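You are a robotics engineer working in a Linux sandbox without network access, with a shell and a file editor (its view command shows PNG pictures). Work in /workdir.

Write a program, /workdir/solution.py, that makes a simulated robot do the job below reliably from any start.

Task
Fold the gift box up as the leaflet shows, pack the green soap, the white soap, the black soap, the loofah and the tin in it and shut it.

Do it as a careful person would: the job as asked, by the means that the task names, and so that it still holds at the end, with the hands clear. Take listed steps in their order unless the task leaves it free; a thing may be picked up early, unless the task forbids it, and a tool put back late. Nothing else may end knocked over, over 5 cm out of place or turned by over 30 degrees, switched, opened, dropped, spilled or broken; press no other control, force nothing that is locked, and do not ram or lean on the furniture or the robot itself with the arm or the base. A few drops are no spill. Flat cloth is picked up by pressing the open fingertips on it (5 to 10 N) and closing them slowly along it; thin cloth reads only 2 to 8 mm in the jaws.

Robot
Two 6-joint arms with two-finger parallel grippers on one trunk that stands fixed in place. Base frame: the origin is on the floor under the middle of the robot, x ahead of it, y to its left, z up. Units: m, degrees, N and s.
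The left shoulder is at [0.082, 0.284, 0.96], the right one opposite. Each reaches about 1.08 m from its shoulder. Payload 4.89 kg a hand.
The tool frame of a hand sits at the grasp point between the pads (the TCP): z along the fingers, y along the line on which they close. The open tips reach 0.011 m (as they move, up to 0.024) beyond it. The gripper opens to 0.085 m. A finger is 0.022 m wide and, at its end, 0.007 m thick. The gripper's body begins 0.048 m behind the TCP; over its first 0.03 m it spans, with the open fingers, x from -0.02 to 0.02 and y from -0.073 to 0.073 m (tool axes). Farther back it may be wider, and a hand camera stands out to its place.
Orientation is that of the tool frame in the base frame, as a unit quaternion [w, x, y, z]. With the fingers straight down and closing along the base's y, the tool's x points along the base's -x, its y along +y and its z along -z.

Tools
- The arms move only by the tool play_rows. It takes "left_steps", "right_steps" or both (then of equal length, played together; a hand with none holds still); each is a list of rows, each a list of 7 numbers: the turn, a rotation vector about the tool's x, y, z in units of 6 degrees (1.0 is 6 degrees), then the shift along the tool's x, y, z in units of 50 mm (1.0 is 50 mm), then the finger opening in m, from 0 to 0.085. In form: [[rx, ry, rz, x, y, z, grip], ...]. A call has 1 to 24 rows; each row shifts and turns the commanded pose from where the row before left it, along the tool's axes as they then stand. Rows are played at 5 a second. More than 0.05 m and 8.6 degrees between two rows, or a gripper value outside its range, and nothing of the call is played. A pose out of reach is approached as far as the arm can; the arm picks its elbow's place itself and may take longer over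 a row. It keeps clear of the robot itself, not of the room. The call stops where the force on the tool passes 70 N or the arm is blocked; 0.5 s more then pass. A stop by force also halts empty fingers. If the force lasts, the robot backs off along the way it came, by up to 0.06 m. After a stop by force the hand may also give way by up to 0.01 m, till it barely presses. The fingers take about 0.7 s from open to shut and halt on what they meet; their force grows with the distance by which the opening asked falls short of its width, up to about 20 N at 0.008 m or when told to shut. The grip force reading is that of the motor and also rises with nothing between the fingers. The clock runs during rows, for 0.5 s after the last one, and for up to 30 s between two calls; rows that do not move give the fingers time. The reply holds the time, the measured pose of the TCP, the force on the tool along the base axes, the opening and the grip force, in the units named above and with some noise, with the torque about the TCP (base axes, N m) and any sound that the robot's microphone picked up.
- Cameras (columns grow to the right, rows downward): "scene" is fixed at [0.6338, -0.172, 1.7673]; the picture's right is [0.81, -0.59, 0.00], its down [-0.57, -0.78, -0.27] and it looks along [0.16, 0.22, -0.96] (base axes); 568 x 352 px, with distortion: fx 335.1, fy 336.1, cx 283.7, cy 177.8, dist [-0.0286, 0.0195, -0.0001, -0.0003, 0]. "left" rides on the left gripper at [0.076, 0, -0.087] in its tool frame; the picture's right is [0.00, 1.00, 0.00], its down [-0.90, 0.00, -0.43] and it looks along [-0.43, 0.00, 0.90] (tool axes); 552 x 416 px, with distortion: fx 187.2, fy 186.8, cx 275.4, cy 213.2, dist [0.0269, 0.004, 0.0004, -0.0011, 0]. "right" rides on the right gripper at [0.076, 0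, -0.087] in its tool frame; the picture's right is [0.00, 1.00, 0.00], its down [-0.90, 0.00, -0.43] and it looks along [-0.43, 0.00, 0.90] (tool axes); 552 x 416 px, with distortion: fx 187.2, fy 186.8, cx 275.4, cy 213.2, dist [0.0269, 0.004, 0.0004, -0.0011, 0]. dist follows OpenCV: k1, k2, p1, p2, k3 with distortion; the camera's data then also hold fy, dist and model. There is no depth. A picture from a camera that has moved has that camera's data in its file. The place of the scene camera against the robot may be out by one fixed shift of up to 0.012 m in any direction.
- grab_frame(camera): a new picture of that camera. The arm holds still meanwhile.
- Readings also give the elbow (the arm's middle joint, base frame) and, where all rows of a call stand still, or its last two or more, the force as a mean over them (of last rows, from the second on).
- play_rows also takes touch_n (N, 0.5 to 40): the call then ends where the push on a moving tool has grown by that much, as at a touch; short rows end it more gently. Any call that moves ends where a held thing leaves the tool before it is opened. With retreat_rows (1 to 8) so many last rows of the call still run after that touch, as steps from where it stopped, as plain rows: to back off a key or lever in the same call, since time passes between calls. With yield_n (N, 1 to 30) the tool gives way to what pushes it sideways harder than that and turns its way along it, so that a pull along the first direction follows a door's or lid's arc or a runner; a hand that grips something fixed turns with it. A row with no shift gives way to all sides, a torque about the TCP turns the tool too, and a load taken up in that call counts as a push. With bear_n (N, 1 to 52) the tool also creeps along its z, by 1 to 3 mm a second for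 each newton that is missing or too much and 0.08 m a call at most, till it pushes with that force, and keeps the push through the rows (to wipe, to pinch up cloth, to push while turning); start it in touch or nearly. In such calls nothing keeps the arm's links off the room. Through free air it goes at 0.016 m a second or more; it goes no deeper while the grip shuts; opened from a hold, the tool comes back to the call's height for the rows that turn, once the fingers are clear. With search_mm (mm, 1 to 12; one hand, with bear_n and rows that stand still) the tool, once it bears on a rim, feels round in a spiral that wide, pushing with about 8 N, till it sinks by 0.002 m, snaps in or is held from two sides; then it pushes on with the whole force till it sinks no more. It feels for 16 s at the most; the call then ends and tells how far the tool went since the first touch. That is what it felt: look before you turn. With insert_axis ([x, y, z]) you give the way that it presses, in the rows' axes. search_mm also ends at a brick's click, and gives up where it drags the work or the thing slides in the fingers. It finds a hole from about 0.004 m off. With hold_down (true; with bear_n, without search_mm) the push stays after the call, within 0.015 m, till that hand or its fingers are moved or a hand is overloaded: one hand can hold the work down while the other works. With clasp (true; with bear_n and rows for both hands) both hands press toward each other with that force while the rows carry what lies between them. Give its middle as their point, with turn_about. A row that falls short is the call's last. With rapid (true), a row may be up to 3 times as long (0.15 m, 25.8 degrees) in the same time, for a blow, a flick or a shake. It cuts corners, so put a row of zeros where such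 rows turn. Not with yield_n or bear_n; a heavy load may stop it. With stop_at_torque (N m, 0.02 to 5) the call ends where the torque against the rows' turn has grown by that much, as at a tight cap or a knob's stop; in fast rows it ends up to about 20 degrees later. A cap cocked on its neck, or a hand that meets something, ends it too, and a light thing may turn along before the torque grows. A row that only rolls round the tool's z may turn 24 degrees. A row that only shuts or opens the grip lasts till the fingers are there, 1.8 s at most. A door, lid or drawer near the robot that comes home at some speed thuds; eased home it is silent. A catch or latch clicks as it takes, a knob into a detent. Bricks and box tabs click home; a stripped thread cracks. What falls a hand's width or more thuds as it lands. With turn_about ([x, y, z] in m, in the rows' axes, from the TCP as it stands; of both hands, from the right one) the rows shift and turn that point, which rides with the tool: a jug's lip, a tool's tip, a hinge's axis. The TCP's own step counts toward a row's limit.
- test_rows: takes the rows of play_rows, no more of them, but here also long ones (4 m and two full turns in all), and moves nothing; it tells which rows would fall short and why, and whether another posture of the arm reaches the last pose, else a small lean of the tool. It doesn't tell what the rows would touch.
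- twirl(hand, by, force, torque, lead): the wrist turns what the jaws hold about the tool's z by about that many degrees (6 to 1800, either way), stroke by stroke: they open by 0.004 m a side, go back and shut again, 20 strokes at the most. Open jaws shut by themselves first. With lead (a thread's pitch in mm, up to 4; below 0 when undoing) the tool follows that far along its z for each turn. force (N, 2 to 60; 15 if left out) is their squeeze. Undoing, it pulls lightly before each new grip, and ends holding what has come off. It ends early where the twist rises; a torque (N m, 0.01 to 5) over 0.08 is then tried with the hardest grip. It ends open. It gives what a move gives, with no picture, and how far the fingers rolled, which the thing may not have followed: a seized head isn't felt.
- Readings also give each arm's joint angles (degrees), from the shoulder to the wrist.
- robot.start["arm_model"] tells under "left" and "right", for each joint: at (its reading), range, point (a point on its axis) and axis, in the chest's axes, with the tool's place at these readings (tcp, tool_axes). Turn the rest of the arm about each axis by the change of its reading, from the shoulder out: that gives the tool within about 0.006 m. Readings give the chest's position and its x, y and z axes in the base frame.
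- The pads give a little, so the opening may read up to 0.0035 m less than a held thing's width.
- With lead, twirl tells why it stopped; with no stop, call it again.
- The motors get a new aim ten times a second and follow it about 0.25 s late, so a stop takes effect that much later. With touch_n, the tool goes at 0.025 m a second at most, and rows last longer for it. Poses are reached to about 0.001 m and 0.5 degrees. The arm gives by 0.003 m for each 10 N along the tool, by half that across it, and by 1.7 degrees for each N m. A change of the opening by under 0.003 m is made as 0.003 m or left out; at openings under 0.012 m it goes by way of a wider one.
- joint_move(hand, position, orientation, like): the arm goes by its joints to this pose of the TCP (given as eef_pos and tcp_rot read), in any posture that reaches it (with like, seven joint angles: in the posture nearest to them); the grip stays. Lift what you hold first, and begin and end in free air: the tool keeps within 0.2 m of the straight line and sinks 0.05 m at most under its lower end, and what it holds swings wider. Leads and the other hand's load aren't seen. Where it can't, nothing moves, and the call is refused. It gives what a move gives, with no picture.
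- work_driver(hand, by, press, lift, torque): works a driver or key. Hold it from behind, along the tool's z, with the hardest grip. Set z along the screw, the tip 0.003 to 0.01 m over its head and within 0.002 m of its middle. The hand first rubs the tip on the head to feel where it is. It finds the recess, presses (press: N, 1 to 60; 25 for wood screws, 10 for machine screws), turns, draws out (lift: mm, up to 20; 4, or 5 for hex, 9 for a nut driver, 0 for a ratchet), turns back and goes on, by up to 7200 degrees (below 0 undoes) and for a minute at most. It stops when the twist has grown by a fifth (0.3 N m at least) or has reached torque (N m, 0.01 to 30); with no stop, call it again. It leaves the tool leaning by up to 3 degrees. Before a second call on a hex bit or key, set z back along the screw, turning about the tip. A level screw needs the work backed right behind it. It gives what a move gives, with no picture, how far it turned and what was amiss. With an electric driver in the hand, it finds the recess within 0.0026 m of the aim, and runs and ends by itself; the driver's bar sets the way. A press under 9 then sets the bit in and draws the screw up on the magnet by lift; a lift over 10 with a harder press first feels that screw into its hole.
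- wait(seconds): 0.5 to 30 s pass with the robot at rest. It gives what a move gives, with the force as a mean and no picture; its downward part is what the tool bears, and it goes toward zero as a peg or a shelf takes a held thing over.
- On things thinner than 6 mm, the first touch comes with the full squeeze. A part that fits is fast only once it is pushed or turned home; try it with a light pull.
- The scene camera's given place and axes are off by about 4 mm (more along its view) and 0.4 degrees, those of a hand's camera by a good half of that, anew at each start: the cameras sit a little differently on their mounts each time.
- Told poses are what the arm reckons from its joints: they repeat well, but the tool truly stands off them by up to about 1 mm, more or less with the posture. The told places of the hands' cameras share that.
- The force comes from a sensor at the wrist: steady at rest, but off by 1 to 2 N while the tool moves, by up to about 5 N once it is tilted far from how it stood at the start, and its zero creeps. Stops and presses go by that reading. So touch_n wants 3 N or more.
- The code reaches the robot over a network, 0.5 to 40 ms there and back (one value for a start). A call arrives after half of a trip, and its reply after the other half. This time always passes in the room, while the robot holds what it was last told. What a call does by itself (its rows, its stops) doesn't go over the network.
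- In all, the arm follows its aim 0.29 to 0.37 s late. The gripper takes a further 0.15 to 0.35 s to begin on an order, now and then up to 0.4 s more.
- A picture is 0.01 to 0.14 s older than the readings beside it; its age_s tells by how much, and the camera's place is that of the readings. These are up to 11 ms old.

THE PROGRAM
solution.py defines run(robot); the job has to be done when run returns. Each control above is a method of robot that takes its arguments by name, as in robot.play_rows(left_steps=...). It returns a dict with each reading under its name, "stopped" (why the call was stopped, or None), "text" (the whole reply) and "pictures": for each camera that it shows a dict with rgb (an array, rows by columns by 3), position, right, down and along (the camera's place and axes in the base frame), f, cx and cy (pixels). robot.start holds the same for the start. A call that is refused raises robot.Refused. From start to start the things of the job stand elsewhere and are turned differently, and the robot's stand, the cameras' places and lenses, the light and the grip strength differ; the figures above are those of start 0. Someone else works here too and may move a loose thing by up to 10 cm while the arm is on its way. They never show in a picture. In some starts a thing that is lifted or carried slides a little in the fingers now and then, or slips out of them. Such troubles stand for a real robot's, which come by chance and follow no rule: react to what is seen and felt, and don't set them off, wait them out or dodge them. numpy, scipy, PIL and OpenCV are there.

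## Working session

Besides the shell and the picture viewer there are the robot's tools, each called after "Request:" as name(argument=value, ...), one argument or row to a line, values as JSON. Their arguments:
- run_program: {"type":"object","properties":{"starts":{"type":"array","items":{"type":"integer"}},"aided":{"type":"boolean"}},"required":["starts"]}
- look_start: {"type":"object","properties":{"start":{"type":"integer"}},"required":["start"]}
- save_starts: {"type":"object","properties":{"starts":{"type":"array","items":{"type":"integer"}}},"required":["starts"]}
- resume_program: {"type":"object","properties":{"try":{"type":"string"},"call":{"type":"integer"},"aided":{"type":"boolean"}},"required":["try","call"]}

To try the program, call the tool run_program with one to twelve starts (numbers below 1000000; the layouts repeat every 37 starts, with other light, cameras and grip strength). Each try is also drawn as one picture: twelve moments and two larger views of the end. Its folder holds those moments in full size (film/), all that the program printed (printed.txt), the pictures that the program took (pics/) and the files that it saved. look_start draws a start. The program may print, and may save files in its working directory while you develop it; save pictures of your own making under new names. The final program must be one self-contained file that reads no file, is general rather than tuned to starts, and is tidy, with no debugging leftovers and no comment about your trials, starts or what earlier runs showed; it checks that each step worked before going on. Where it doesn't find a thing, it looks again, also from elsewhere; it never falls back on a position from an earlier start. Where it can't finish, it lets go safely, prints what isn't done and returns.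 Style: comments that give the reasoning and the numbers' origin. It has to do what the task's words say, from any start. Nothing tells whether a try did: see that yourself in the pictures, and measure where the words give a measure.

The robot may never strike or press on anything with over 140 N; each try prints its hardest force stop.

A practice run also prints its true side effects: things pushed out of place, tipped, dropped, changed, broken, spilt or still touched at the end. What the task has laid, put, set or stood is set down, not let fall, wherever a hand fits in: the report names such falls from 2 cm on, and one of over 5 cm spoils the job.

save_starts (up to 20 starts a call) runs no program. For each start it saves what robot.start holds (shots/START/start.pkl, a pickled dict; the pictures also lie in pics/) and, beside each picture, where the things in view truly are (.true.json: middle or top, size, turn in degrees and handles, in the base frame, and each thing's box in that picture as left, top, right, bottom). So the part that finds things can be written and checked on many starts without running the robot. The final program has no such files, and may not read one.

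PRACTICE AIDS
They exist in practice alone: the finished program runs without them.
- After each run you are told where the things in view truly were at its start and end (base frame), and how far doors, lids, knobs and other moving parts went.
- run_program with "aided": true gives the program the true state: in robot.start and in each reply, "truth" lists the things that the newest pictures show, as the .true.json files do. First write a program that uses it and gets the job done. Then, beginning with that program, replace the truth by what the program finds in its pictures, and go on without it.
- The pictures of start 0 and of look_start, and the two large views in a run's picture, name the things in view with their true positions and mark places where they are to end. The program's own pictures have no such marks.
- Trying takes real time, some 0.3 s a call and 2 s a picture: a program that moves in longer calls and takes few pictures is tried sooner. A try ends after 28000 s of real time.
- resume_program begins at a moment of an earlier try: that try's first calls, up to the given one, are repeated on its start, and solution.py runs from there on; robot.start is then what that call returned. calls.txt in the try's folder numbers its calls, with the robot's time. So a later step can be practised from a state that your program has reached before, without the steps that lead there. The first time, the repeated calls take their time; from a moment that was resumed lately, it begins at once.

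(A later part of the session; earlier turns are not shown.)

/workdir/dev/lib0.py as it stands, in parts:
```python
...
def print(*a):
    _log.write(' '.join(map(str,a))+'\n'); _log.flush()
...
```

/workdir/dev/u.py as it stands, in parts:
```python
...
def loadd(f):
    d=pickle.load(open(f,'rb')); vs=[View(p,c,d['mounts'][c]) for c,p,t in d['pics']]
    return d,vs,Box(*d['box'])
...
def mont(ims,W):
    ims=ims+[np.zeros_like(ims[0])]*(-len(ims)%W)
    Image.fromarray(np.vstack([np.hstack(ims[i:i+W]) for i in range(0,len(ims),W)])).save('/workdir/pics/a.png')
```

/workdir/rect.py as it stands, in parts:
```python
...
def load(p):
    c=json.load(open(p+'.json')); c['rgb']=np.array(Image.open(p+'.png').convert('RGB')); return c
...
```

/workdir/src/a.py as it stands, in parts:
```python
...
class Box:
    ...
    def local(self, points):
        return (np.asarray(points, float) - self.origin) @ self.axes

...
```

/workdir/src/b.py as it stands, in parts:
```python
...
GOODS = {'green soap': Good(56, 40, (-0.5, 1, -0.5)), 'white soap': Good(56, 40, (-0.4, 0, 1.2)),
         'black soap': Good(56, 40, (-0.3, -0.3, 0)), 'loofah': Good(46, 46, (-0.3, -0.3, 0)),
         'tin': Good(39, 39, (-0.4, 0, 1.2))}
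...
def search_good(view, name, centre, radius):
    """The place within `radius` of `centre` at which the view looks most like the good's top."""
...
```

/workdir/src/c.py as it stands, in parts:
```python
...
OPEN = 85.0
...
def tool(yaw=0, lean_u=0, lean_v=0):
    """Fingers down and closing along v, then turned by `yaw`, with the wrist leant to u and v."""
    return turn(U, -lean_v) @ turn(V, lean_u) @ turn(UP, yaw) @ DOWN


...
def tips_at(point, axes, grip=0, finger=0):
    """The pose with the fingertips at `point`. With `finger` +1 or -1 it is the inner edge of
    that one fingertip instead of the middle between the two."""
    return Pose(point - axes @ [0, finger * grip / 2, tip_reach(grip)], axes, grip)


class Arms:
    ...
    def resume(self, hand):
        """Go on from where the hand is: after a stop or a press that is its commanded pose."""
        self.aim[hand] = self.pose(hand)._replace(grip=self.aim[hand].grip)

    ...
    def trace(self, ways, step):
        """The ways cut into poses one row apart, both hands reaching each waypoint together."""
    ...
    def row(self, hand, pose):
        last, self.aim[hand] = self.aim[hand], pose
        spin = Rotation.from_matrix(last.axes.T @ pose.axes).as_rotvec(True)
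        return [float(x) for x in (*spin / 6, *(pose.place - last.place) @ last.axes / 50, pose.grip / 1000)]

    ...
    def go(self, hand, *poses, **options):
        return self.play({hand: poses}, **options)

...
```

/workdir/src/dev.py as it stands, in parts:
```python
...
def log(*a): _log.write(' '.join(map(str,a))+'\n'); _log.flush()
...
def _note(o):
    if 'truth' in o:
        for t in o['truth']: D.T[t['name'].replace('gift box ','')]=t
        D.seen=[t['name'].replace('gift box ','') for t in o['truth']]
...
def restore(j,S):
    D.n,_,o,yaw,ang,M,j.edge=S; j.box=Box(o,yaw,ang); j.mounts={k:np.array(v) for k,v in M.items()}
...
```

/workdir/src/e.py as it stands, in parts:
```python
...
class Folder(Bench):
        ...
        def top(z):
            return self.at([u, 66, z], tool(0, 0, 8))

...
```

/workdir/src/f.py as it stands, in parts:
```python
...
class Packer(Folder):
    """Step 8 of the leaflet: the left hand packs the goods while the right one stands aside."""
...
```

Request:
resume_program(
  try="043_start2",
  call=195,
  aided=true,
)

```text
start 2: the program ran to its end; ended at 561 s after 62 calls; force stops 0; side effects: none; picture: runs/046_start2/film.png
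truly, at the start (base frame, m): gift box middle [0.8, -0.06, 0.741], turned 155.0 degrees; green soap middle [0.721, 0.265, 0.758], turned -87.0 degrees; gift box inside top [0.8, -0.061, 0.743], turned 155.0 degrees; white soap middle [0.809, 0.262, 0.758], turned -98.0 degrees; black soap middle [0.897, 0.26, 0.758], turned -86.0 degrees; loofah middle [0.861, 0.344, 0.758], turned -91.0 degrees; tin middle [0.761, 0.347, 0.758], turned -91.0 degrees; gift box right lid wing middle [0.623, -0.183, 0.741], turned to 0.0 degrees (shut 90.0, open 0.0); gift box right back ear middle [0.653, -0.095, 0.741], turned to 0.0 degrees (shut 90.0, open 0.0); gift box right side middle [0.692, -0.01, 0.741], turned to 0.0 degrees (shut 90.0, open 0.0); gift box lid middle [0.723, -0.226, 0.741], turned to 0.0 degrees (shut 90.0, open 0.0); gift box back wall middle [0.761, -0.145, 0.741], turned to -0.0 degrees (shut 90.0, open 0.0); gift box lid flap middle [0.687, -0.303, 0.741], turned to 0.0 degrees (shut 90.0, open 0.0); gift box right front ear middle [0.733, 0.078, 0.741], turned to -0.0 degrees (shut 90.0, open 0.0); goods board middle [0.81, 0.3, 0.744], turned -91.0 degrees
truly, at the end (base frame, m): gift box middle [0.748, -0.06, 0.741], turned 180.0 degrees; green soap middle [0.736, -0.087, 0.752], turned -90.0 degrees; gift box inside top [0.748, -0.062, 0.743], turned 180.0 degrees; white soap middle [0.794, -0.087, 0.752], turned -91.0 degrees; black soap middle [0.897, 0.26, 0.758], turned -86.0 degrees; loofah middle [0.861, 0.344, 0.758], turned -91.0 degrees; tin middle [0.761, 0.347, 0.758], turned -91.0 degrees; gift box left side middle [0.844, -0.061, 0.764], turned to 90.7 degrees (shut 90.0, open 0.0); gift box left back ear middle [0.818, -0.13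, 0.764], turned to 88.0 degrees (shut 90.0, open 0.0); gift box left lid wing middle [0.839, -0.21, 0.828], turned to 87.0 degrees (shut 90.0, open 0.0); gift box wall top middle [0.748, 0.008, 0.787], turned to 88.6 degrees (shut 90.0, open 0.0); gift box back wall middle [0.747, -0.149, 0.756], turned to 40.1 degrees (shut 90.0, open 0.0); gift box inner wall middle [0.748, 0.004, 0.765], turned to 90.5 degrees (shut 90.0, open 0.0); gift box lid middle [0.747, -0.218, 0.813], turned to -0.5 degrees (shut 90.0, open 0.0); gift box right back ear middle [0.676, -0.128, 0.764], turned to 89.5 degrees (shut 90.0, open 0.0); gift box lid flap middle [0.746, -0.264, 0.873], turned to 65.7 degrees (shut 90.0, open 0.0)
truly, parts that move: gift box right lid wing turns from 90 (shut) to 0 (open) degrees: 0 at the start, 0 to 87.3 on the way, 87.3 at the end; gift box right back ear turns from 90 (shut) to 0 (open) degrees: 0 at the start, 0 to 89.5 on the way, 89.5 at the end; gift box right side turns from 90 (shut) to 0 (open) degrees: 0 at the start, 0 to 90.3 on the way, 90.3 at the end; gift box lid turns from 90 (shut) to 0 (open) degrees: 0 at the start, -0.5 to 0 on the way, -0.5 at the end; gift box back wall turns from 90 (shut) to 0 (open) degrees: -0 at the start, -0 to 40.1 on the way, 40.1 at the end; gift box lid flap turns from 90 (shut) to 0 (open) degrees: 0 at the start, 0 to 65.7 on the way, 65.7 at the end; gift box right front ear turns from 90 (shut) to 0 (open) degrees: -0 at the start, -0 to 89.6 on the way, 89.6 at the end; gift box wall top turns from 90 (shut) to 0 (open) degrees: 88.6 at the start, 88.6 to 88.6 on the way, 88.6 at the end
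```

```bash
cd /workdir && ./L | cut -c1-220
```

```text
== 046_start2
locate #200 t=435 green true=(-29.8,325.4,26.7) y-86 tilt0 err=(0.8,-0.1,-2.7) m=0.80
  grasp (-87.6,0.0,56.0)
  felt (-29.1,325.2,8.9) F (-1.1,0.0,0.8)
  pick 0 green true=(-28.8,325.4,26.7) y-87 tilt0 err=(-0.3,-0.3,-1.3) m=0.78 w=39.9 (-28.9,325.1,11.8)
  felt (-49.9,-26.6,6.1) F (-0.5,-0.1,0.8)
locate #214 t=467 green true=(-49.5,-26.9,20.7) y-90 tilt0 err=(-0.9,0.6,3.3) m=0.78
  grasp (-91.4,0.0,46.0)
  felt (-50.3,-26.9,4.9) F (-1.0,-0.6,0.4)
  pick 0 green true=(-50.5,-26.9,20.7) y-90 tilt0 err=(0.6,0.4,0.2) m=0.78 w=39.9 (-50.0,-27.2,7.9)
  felt (-49.0,22.0,7.8) F (-0.7,-0.4,0.0)
locate #228 t=496 green true=(-49.1,23.1,20.7) y-90 tilt0 err=(-0.3,-0.2,3.3) m=0.77
  grasp (-91.4,0.0,46.0)
  felt (-49.1,23.0,4.5) F (-0.6,-0.1,0.7)
  pick 0 green true=(-49.1,23.1,20.7) y-90 tilt0 err=(0.3,-0.6,-0.9) m=0.77 w=39.9 (-49.3,22.7,7.6)
  felt (-10.7,-26.3,7.4) F (-0.8,-0.2,0.3)
locate #242 t=524 green true=(-10.5,-26.4,20.7) y-89 tilt0 err=(-0.7,0.2,3.3) m=0.78
locate #244 t=529 white true=(58.2,323.5,26.7) y-97 tilt0 err=(0.6,0.6,-2.7) m=0.89
  grasp (-98.7,0.0,56.0)
  felt (59.1,323.6,9.0) F (-1.0,0.0,0.4)
  pick 0 white true=(59.2,323.5,26.7) y-98 tilt0 err=(-0.6,0.3,-0.9) m=0.82 w=39.9 (59.2,323.5,11.8)
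  felt (47.7,-26.4,6.0) F (-0.5,-0.6,0.8)
   !! #257 left hand out of reach, approached as far as the arm can: row 8 (row 8: joint 3 at its end (1 is at the shoulder); short by 0.007 m and 8.0 degrees)
50 * axes[:, 0], axes, OPEN), rest=2)
    ~~~~~~~^^^^^^^^^^^^^^^^^^^^^^^^^^^^^^^^^^^^^^^^^^^^^^^^^^^^^^^^^^^^^^^^^^^^^^^^^^^^^^^^^^^^^^^^^
  File "solution.py", line 550, in go
    return self.play({hand: poses}, **options)
           ~~~~~~~~~^^^^^^^^^^^^^^^^^^^^^^^^^^
  File "solution.py", line 534, in play
    raise Trouble('a pose was out of reach')
<run_path>.Trouble: a pose was out of reach
  fail #257 l p=(75.6,-24.7,107.5) F=(-1.1,-0.7,-0.4) w=85.0 r p=(0.5,-329.7,260.5) F=(-0.6,-0.1,0.8) w=85.0 FBE=88 FWG=87 NBE=90
```

```bash
cd /workdir && tail -5 runs/046_start2/calls.txt | cut -c1-600; cat dev/m3.py | head -80; python3 -c "
import pickle
s=pickle.load(open('shots/2/start.pkl','rb'))
for j in s['arm_model']['left']['joints'] if 'joints' in s['arm_model']['left'] else s['arm_model']['left'].items(): print(j)
"; ls runs/046_start2/pics | grep png | tr '\n' ' '
```

```text
253 552.5 s play_rows
254 555.7 s play_rows
255 557.0 s play_rows
256 558.7 s play_rows
257 561.0 s play_rows
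from mock import *
import re
src=''.join(open('/workdir/src/%s.py'%n).read() for n in 'abcdefgh' if __import__('os').path.exists('/workdir/src/%s.py'%n))
exec(re.sub(r'raise Trouble\(.*\)( from refusal)?\n','pass\n',src))
Mock.Refused=KeyError
def mk(edge,cls):
    m=Mock(edge/1000); j=cls(m); j.box=Box([800,-40,740],0); j.edge=(edge,0); j.view=lambda c:None; return m,j
if __name__=='__main__':
  for edge in(620,665):
    m,j=mk(edge,Folder); j.box=Box([800,0,740],0); j.look(); m.reset()
    j.drag(j.by_edge(60)); j.look(); m.report('drag')
    j.tip=lambda h,f=0:np.array([141.6,0,0])
    for f in 'far_side near_side back_ears front_ears front_wall back_wall wings flap'.split():
        getattr(j,'fold_'+f)()
        if f=='back_wall': j.box.angles['back wall']=44
        j.look(); m.report(f)
    j.slide_onto_table(); j.look(); m.report('slide')
('at', [-9.88, -7.71, 0.0, 107.96, 100.28, 89.94, -9.83])
('range', [[-170.0, 170.0], [-95.0, 112.0], [0.0, 0.0], [2.0, 164.0], [-66.0, 273.0], [-170.0, 170.0], [-175.0, 175.0]])
('point', [[0.06, 0.42, 0.0], [0.0837, 0.284, 0.0], [0.0837, 0.284, 0.0], [0.005, 0.4033, 0.4212], [0.385, 0.4695, 0.3514], [0.4068, 0.3444, 0.3514], [0.5054, 0.3615, 0.2515]])
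('axis', [[0.0, 0.0, -1.0], [-0.1716, 0.9852, 0.0], [0.0, 0.0, 0.0], [-0.1716, 0.9852, 0.0], [0.1716, -0.9852, 0.0], [0.9852, 0.1716, 0.0005], [-0.0007, 0.001, 1.0]])
('slides', [False, False, False, False, False, False, False])
('tcp', [0.5055, 0.3613, 0.1094])
('tool_axes', [[-1.0, -0.0008, -0.0007], [-0.0008, 1.0, -0.001], [0.0007, -0.001, -1.0]])
237_right.png 240_left.png 242_left.png 244_left.png 257_left.png 259_left.png 272_left.png 274_left.png 287_left.png 289_left.png 292_left.png 
```

```bash
cd /workdir && cat dev/mock.py; ls runs/046_start2; cat > dev/t5.py <<'EOF'
exec(open('/workdir/dev/u.py').read())
d,vs,b=loadd(glob.glob('/workdir/runs/046*/d00*')[0])
for v,(c,p,t) in zip(vs,d['pics']):
    T={x['name']:x for x in t}
    ctr=v.place+[26,0,0]; ctr[2]=764
    out=[]
    for n in GOODS:
        f=search_good(v,n,ctr,170)
        e=np.linalg.norm(f.top[:2]-1000*np.array(T[n]['centre'][:2])) if n in T else 999
        out.append('%s %.2f %s'%(n[:3],f.match,'ok' if e<12 else 'X'+str(b.local(f.top)[:2].round())))
    print(out)
mont([v.rgb.astype(np.uint8) for v in vs[3:9]],3)
EOF
python3 dev/t5.py
```

```text
"kinematic stand-in: reports reach, joint margins and how near the arms come to each other and to the table"
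import sys; sys.path.insert(0,'/workdir/dev')
from kin import *
def segd(a,b,c,d):
    t=np.linspace(0,1,9)[:,None]; A=a+t*(b-a); B=c+t*(d-c); return np.linalg.norm(A[:,None]-B[None],axis=2).min()
class Mock:
    def __init__(s,edge=.6273,S=S0):
        s.a={h:Arm(h,S) for h in('left','right')}; s.c={h:list(s.a[h].fk(s.a[h].q)[:2]) for h in s.a}; s.g={h:.085 for h in s.a}; s.t=0; s.edge=edge; s.reset(); s.start=s.rep()
    def reset(s): s.st={h:dict(lo=np.full(6,999.),hi=np.full(6,-999.),err=0,dq=0,low=9) for h in s.a}; s.near=9
    def caps(s,h):
        p,R,P,A=s.a[h].fk(s.a[h].q); z=R[:,2]
        sg=-1 if (P[4]-P[3])@A[3]<0 else 1
        return [(P[2]-sg*.0*A[3],P[3],.045),(P[3],P[4],.048),(P[4]-np.sign((P[5]-P[4])@A[4])*A[4]*.055,P[5],.045),(P[5]-z*.055,p-z*.07,.042),(p-z*.07-R[:,1]*.045,p-z*.07+R[:,1]*.045,.02),(p-z*.07,p+z*.01,.015),(p+R@[.076,0,-.087],p+R@[.076,0,-.11],.025)]
    def rep(s):
        o=dict(stopped=None,text='',time_s=s.t)
        for h in s.a:
            p,R=s.c[h]; x,y,z,w=Rot.from_matrix(R).as_quat()
            o.update({h+'_eef_pos':list(p),h+'_tcp_rot':[w,x,y,z],h+'_contact_force':[0,0,0],h+'_grip_width':s.g[h],h+'_grasp_force':0})
        return o
    def play_rows(s,left_steps=None,right_steps=None,**k):
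        rows={h:r for h,r in(('left',left_steps),('right',right_steps)) if r}
        for i in range(len(next(iter(rows.values())))):
            for h,rr in rows.items():
                r=rr[i]; p,R=s.c[h]; s.c[h]=[p+R@np.array(r[3:6])*.05,R@Rot.from_rotvec(np.radians(np.array(r[:3])*6)).as_matrix()]; s.g[h]=r[6]
                q0=s.a[h].q.copy(); e=s.a[h].ik(*s.c[h]); t=s.st[h]; q=s.a[h].q
                t['lo']=np.minimum(t['lo'],q); t['hi']=np.maximum(t['hi'],q); t['err']=max(t['err'],e); t['dq']=max(t['dq'],np.abs(q-q0).max())
                for a,b,r in s.caps(h)[:5]+s.caps(h)[6:]:
                    for x in(a,b):
                        t['low']=min(t['low'],np.hypot(max(s.edge-x[0],0),max(x[2]-.74,0))-r)
            s.near=min(s.near,min(segd(a,b,c,d)-r-r2 for a,b,r in s.caps('left') for c,d,r2 in s.caps('right'))); s.t+=.2
        s.t+=.5; return s.rep()
    def wait(s,seconds): s.t+=seconds; return s.rep()
    def grab_frame(s,camera): return s.rep()
    def report(s,tag):
        for h,t in s.st.items():
            if t['hi'][0]>-999: sys.stdout.write('%-9s %s t=%.0f err=%.1f dq=%.0f table=%.0f arms=%.0f '%(tag,h[0],s.t,t['err']*1000,t['dq'],t['low']*1000,s.near*1000)+' '.join('%d:%d'%(a,b) for a,b in zip(t['lo'],t['hi']))+'\n')
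        s.reset()
calls.txt
d00_fail.pkl
film
film.png
log.txt
pics
printed.txt
solution.py
['gre 0.62 ok', 'whi 0.85 ok', 'bla 0.81 ok', 'loo 0.86 ok', 'tin 0.85 ok']
['gre 0.77 ok', 'whi 0.81 ok', 'bla 0.77 ok', 'loo 0.48 X[126. 341.]', 'tin 0.86 ok']
['gre 0.70 ok', 'whi 0.55 X[ 65. 361.]', 'bla 0.43 X[-56. 361.]', 'loo 0.61 ok', 'tin 0.85 ok']
['gre 0.76 ok', 'whi 0.46 X[ -92. -177.]', 'bla 0.39 X[-80. -42.]', 'loo 0.54 X[-85.  60.]', 'tin 0.64 X[-50. -30.]']
['gre 0.72 ok', 'whi 0.40 X[-92.  37.]', 'bla 0.45 X[-119.   49.]', 'loo 0.50 X[-171.   50.]', 'tin 0.42 X[-52. -31.]']
['gre 0.75 ok', 'whi 0.46 X[-69. -63.]', 'bla 0.34 X[-108.  -57.]', 'loo 0.55 X[-84. -61.]', 'tin 0.63 X[-49.  20.]']
['gre 0.72 ok', 'whi 0.43 X[-68.  44.]', 'bla 0.41 X[79. 62.]', 'loo 0.50 X[-172.   91.]', 'tin 0.41 X[-67. -19.]']
['gre 0.78 ok', 'whi 0.49 X[-12.  -2.]', 'bla 0.41 X[-72.  55.]', 'loo 0.56 X[-87. -59.]', 'tin 0.59 X[-11. -29.]']
['gre 0.13 X[144. 306.]', 'whi 0.86 ok', 'bla 0.82 ok', 'loo 0.84 ok', 'tin 0.86 ok']
['gre 0.13 X[146. 341.]', 'whi 0.75 ok', 'bla 0.41 X[ 70. 376.]', 'loo 0.85 ok', 'tin 0.82 ok']
```

View /workdir/pics/a.png

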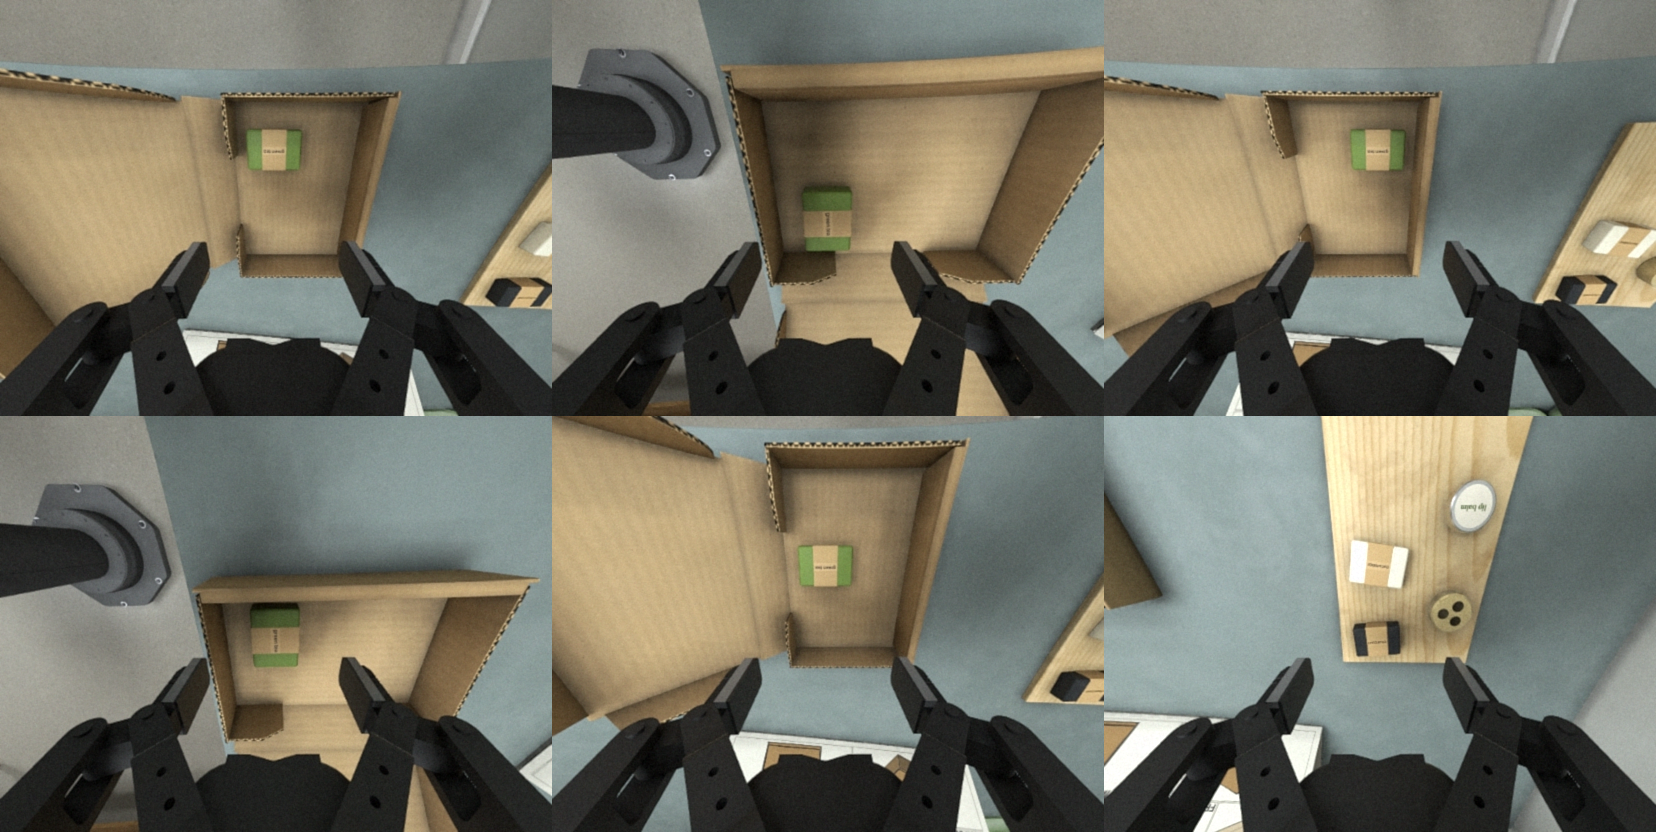

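```bash
cd /workdir && cp src/run.py dev/run_pack.py && cat > src/run.py <<'EOF'
STATE=None
def run(robot):
    j=Packer(robot); _note(robot.start); restore(j,STATE); A=j.arms
    log(robot.start['text'][:1500])
    A.aim['left']=A.aim['left']._replace(grip=46)
    goal=tips_at([794+50,-87,865],tool(0),OPEN)
    for k in range(3):
        a0=dict(A.aim); path=A.trace({'left':[goal]},40); rows=[A.row('left',p['left']) for p in path]; A.aim=a0
        log(robot.test_rows(left_steps=rows)['text'][:600])
        try: j.go('left',goal,rest=2); log('ok',A.reading['left_joint angles'] if 'left_joint angles' in A.reading else A.reading['text']); break
        except Trouble: log(A.reading['text'][:1500]); A.resume('left')
EOF
./B 043 195; grep -n "" runs/046_start2/calls.txt | tail -3
```

```text
255:255 557.0 s play_rows
256:256 558.7 s play_rows
257:257 561.0 s play_rows
```

Request:
resume_program(
  try="046_start2",
  call=256,
  aided=true,
)

```text
start 2: the program ran to its end; ended at 563 s after 6 calls; force stops 0; side effects: none; picture: runs/047_start2/film.png
truly, at the start (base frame, m): gift box middle [0.8, -0.06, 0.741], turned 155.0 degrees; green soap middle [0.721, 0.265, 0.758], turned -87.0 degrees; gift box inside top [0.8, -0.061, 0.743], turned 155.0 degrees; white soap middle [0.809, 0.262, 0.758], turned -98.0 degrees; black soap middle [0.897, 0.26, 0.758], turned -86.0 degrees; loofah middle [0.861, 0.344, 0.758], turned -91.0 degrees; tin middle [0.761, 0.347, 0.758], turned -91.0 degrees; gift box right lid wing middle [0.623, -0.183, 0.741], turned to 0.0 degrees (shut 90.0, open 0.0); gift box right back ear middle [0.653, -0.095, 0.741], turned to 0.0 degrees (shut 90.0, open 0.0); gift box right side middle [0.692, -0.01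, 0.741], turned to 0.0 degrees (shut 90.0, open 0.0); gift box lid middle [0.723, -0.226, 0.741], turned to 0.0 degrees (shut 90.0, open 0.0); gift box back wall middle [0.761, -0.145, 0.741], turned to -0.0 degrees (shut 90.0, open 0.0); gift box lid flap middle [0.687, -0.303, 0.741], turned to 0.0 degrees (shut 90.0, open 0.0); gift box right front ear middle [0.733, 0.078, 0.741], turned to -0.0 degrees (shut 90.0, open 0.0); goods board middle [0.81, 0.3, 0.744], turned -91.0 degrees
truly, at the end (base frame, m): gift box middle [0.748, -0.06, 0.741], turned 180.0 degrees; green soap middle [0.736, -0.087, 0.752], turned -90.0 degrees; gift box inside top [0.748, -0.062, 0.743], turned 180.0 degrees; white soap middle [0.794, -0.087, 0.752], turned -91.0 degrees; black soap middle [0.897, 0.26, 0.758], turned -86.0 degrees; loofah middle [0.861, 0.344, 0.758], turned -91.0 degrees; tin middle [0.761, 0.347, 0.758], turned -91.0 degrees; gift box left side middle [0.844, -0.061, 0.764], turned to 90.7 degrees (shut 90.0, open 0.0); gift box left back ear middle [0.818, -0.13, 0.764], turned to 88.0 degrees (shut 90.0, open 0.0); gift box left lid wing middle [0.839, -0.21, 0.828], turned to 87.0 degrees (shut 90.0, open 0.0); gift box wall top middle [0.748, 0.008, 0.787], turned to 88.6 degrees (shut 90.0, open 0.0); gift box back wall middle [0.747, -0.149, 0.756], turned to 40.1 degrees (shut 90.0, open 0.0); gift box inner wall middle [0.748, 0.004, 0.765], turned to 90.5 degrees (shut 90.0, open 0.0); gift box front wall middle [0.748, 0.012, 0.764], turned to 89.4 degrees (shut 90.0, open 0.0); gift box lid middle [0.747, -0.218, 0.813], turned to -0.5 degrees (shut 90.0, open 0.0); gift box right back ear middle [0.676, -0.128, 0.764], turned to 89.5 degrees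 (shut 90.0, open 0.0)
truly, parts that move: gift box right lid wing turns from 90 (shut) to 0 (open) degrees: 0 at the start, 0 to 87.3 on the way, 87.3 at the end; gift box right back ear turns from 90 (shut) to 0 (open) degrees: 0 at the start, 0 to 89.5 on the way, 89.5 at the end; gift box right side turns from 90 (shut) to 0 (open) degrees: 0 at the start, 0 to 90.3 on the way, 90.3 at the end; gift box lid turns from 90 (shut) to 0 (open) degrees: 0 at the start, -0.5 to 0 on the way, -0.5 at the end; gift box back wall turns from 90 (shut) to 0 (open) degrees: -0 at the start, -0 to 40.1 on the way, 40.1 at the end; gift box lid flap turns from 90 (shut) to 0 (open) degrees: 0 at the start, 0 to 65.7 on the way, 65.7 at the end; gift box right front ear turns from 90 (shut) to 0 (open) degrees: -0 at the start, -0 to 89.6 on the way, 89.6 at the end; gift box wall top turns from 90 (shut) to 0 (open) degrees: 88.6 at the start, 88.6 to 88.6 on the way, 88.6 at the end
```

```bash
cd /workdir && ./L | cut -c1-320
```

```text
== 047_start2
time_s: 558.7
left_eef_pos: [0.7942, -0.088, 0.837]
left_tcp_rot: [-0.001, 0.713, 0.701, 0.0]
left_contact_force: [-1.0, -0.7, -0.8]
left_moment: [0.12, -0.15, -0.06]
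left_grip_width: 0.0461
left_grasp_force: 0.0
left_joint angles: [26.1, 67.7, 0.0, 28.6, 96.2, 90.1, -64.9]
left_elbow: [0.4099, 0.241, 1.1219]
right_eef_pos: [0.743, -0.3932, 1.0113]
right_tcp_rot: [0.002, 0.006, 0.992, 0.13]
right_contact_force: [-0.4, -0.1, 1.1]
right_moment: [-0.01, -0.08, -0.04]
right_grip_width: 0.0852
right_grasp_force: 0.1
right_joint angles: [-14.3, 26.2, 0.0, 77.1, 99.9, 75.5, -14.1]
right_elbow: [0.2439, -0.4601, 1.3411]
left joints allow a turn about the tool's z of: [110.0, -240.0]
chest position: [-0.0001, -0.0, 0.9602]
chest axes: [[1.0, 0.0, 0.0], [0.0, 1.0, 0.0], [0.0, 0.0, 1.0]]
left hand would fall short: row 8, 10, 11, 12 (row 8: joint 3 at its end (1 is at the shoulder); short by 0.006 m and 8.0 degrees; no clear posture reaches the last pose from here; it does with the tool turned by [0.0, -30.0, 0.0] degrees about the base axes)
   !! #196 left hand out of reach, approached as far as the arm can: row 8 (row 8: joint 3 at its end (1 is at the shoulder); short by 0.006 m and 8.0 degrees)
time_s: 561.0
left_eef_pos: [0.8219, -0.0863, 0.8597]
left_tcp_rot: [0.001, 0.324, 0.946, 0.001]
left_contact_force: [-1.4, -0.4, -0.2]
left_moment: [0.06, -0.2, -0.05]
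left_grip_width: 0.0852
left_grasp_force: 0.1
left_joint angles: [25.2, 79.4, 0.0, 1.3, 80.8, 90.1, -12.5]
left_elbow: [0.435, 0.2359, 1.0382]
left hand out of reach, approached as far as the arm can: row 8 (row 8: joint 3 at its end (1 is at the shoulder); short by 0.006 m and 8.0 degrees)
right_eef_pos: [0.7431, -0.3933, 1.0113]
right_tcp_rot: [0.002, 0.006, 0.992, 0.13]
right_contact_force: [-0.6, 0.0, 1.1]
right_moment: [-0.02, -0.1, -0.04]
right_grip_width: 0.0852
right_grasp_force: 0.1
right_joint angles: [-14.3, 26.2, 0.0, 77.1, 99.9, 75.5, -14.1]
right_elbow: [0.2439, -0.4601, 1.3411]
left joints allow a turn about the tool's z of: [160.0, -180.0]
chest position: [-0.0001, -0.0, 0.9602]
chest axes: [[1.0, 0.0, 0.0], [0.0, 1.0, 0.0], [0.0, 0.0, 1.0]]
left hand would fall short: row 1, 2, 3, 4, 5 (row 1: joint 3 at its end (1 is at the shoulder); short by 0.004 m and 3.0 degrees; no clear posture reaches the last pose from here; it does with the tool turned by [0.0, -30.0, 0.0] degrees about the base axes)
   !! #197 left hand out of reach, approached as far as the arm can: row 1 (row 1: joint 3 at its end (1 is at the shoulder); short by 0.004 m and 3.0 degrees)
time_s: 562.0
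left_eef_pos: [0.8237, -0.0855, 0.8615]
left_tcp_rot: [0.003, 0.289, 0.957, -0.002]
left_contact_force: [-1.2, -0.7, -0.3]
left_moment: [0.11, -0.19, -0.03]
left_grip_width: 0.0852
left_grasp_force: 0.0
left_joint angles: [25.0, 79.1, 0.0, 1.6, 81.1, 89.8, -8.6]
left_elbow: [0.4351, 0.237, 1.0399]
left hand out of reach, approached as far as the arm can: row 1 (row 1: joint 3 at its end (1 is at the shoulder); short by 0.004 m and 3.0 degrees)
right_eef_pos: [0.7431, -0.3932, 1.0113]
right_tcp_rot: [0.002, 0.006, 0.992, 0.13]
right_contact_force: [-0.6, 0.0, 1.0]
right_moment: [-0.02, -0.1, -0.04]
right_grip_width: 0.0852
right_grasp_force: 0.1
right_joint angles: [-14.3, 26.2, 0.0, 77.1, 99.9, 75.5, -14.1]
right_elbow: [0.2439, -0.4601, 1.3411]
left joints allow a turn about the tool's z of: [160.0, -180.0]
chest position: [-0.0001, -0.0, 0.9602]
chest axes: [[1.0, 0.0, 0.0], [0.0, 1.0, 0.0], [0.0, 0.0, 1.0]]
left hand would fall short: row 1, 2, 3, 4, 5 (row 1: joint 3 at its end (1 is at the shoulder); short by 0.003 m and 3.0 degrees; no clear posture reaches the last pose from here; it does with the tool turned by [0.0, -30.0, 0.0] degrees about the base axes)
   !! #198 left hand out of reach, approached as far as the arm can: row 1 (row 1: joint 3 at its end (1 is at the shoulder); short by 0.003 m and 3.0 degrees)
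time_s: 562.9
left_eef_pos: [0.8245, -0.0853, 0.8634]
left_tcp_rot: [0.005, 0.255, 0.967, 0.0]
left_contact_force: [-1.0, -0.1, -0.4]
left_moment: [0.0, -0.15, -0.03]
left_grip_width: 0.0852
left_grasp_force: 0.1
left_joint angles: [25.1, 78.5, 0.0, 2.7, 81.8, 90.1, -4.6]
left_elbow: [0.4341, 0.2371, 1.0441]
left hand out of reach, approached as far as the arm can: row 1 (row 1: joint 3 at its end (1 is at the shoulder); short by 0.003 m and 3.0 degrees)
right_eef_pos: [0.743, -0.3933, 1.0114]
right_tcp_rot: [0.002, 0.006, 0.992, 0.13]
right_contact_force: [-0.6, -0.1, 1.1]
right_moment: [0.0, -0.09, -0.04]
right_grip_width: 0.0852
right_grasp_force: 0.1
right_joint angles: [-14.3, 26.2, 0.0, 77.1, 99.9, 75.5, -14.1]
right_elbow: [0.2439, -0.4601, 1.3411]
left joints allow a turn about the tool's z of: [170.0, -180.0]
chest position: [-0.0001, -0.0, 0.9602]
chest axes: [[1.0, 0.0, 0.0], [0.0, 1.0, 0.0], [0.0, 0.0, 1.0]]
```

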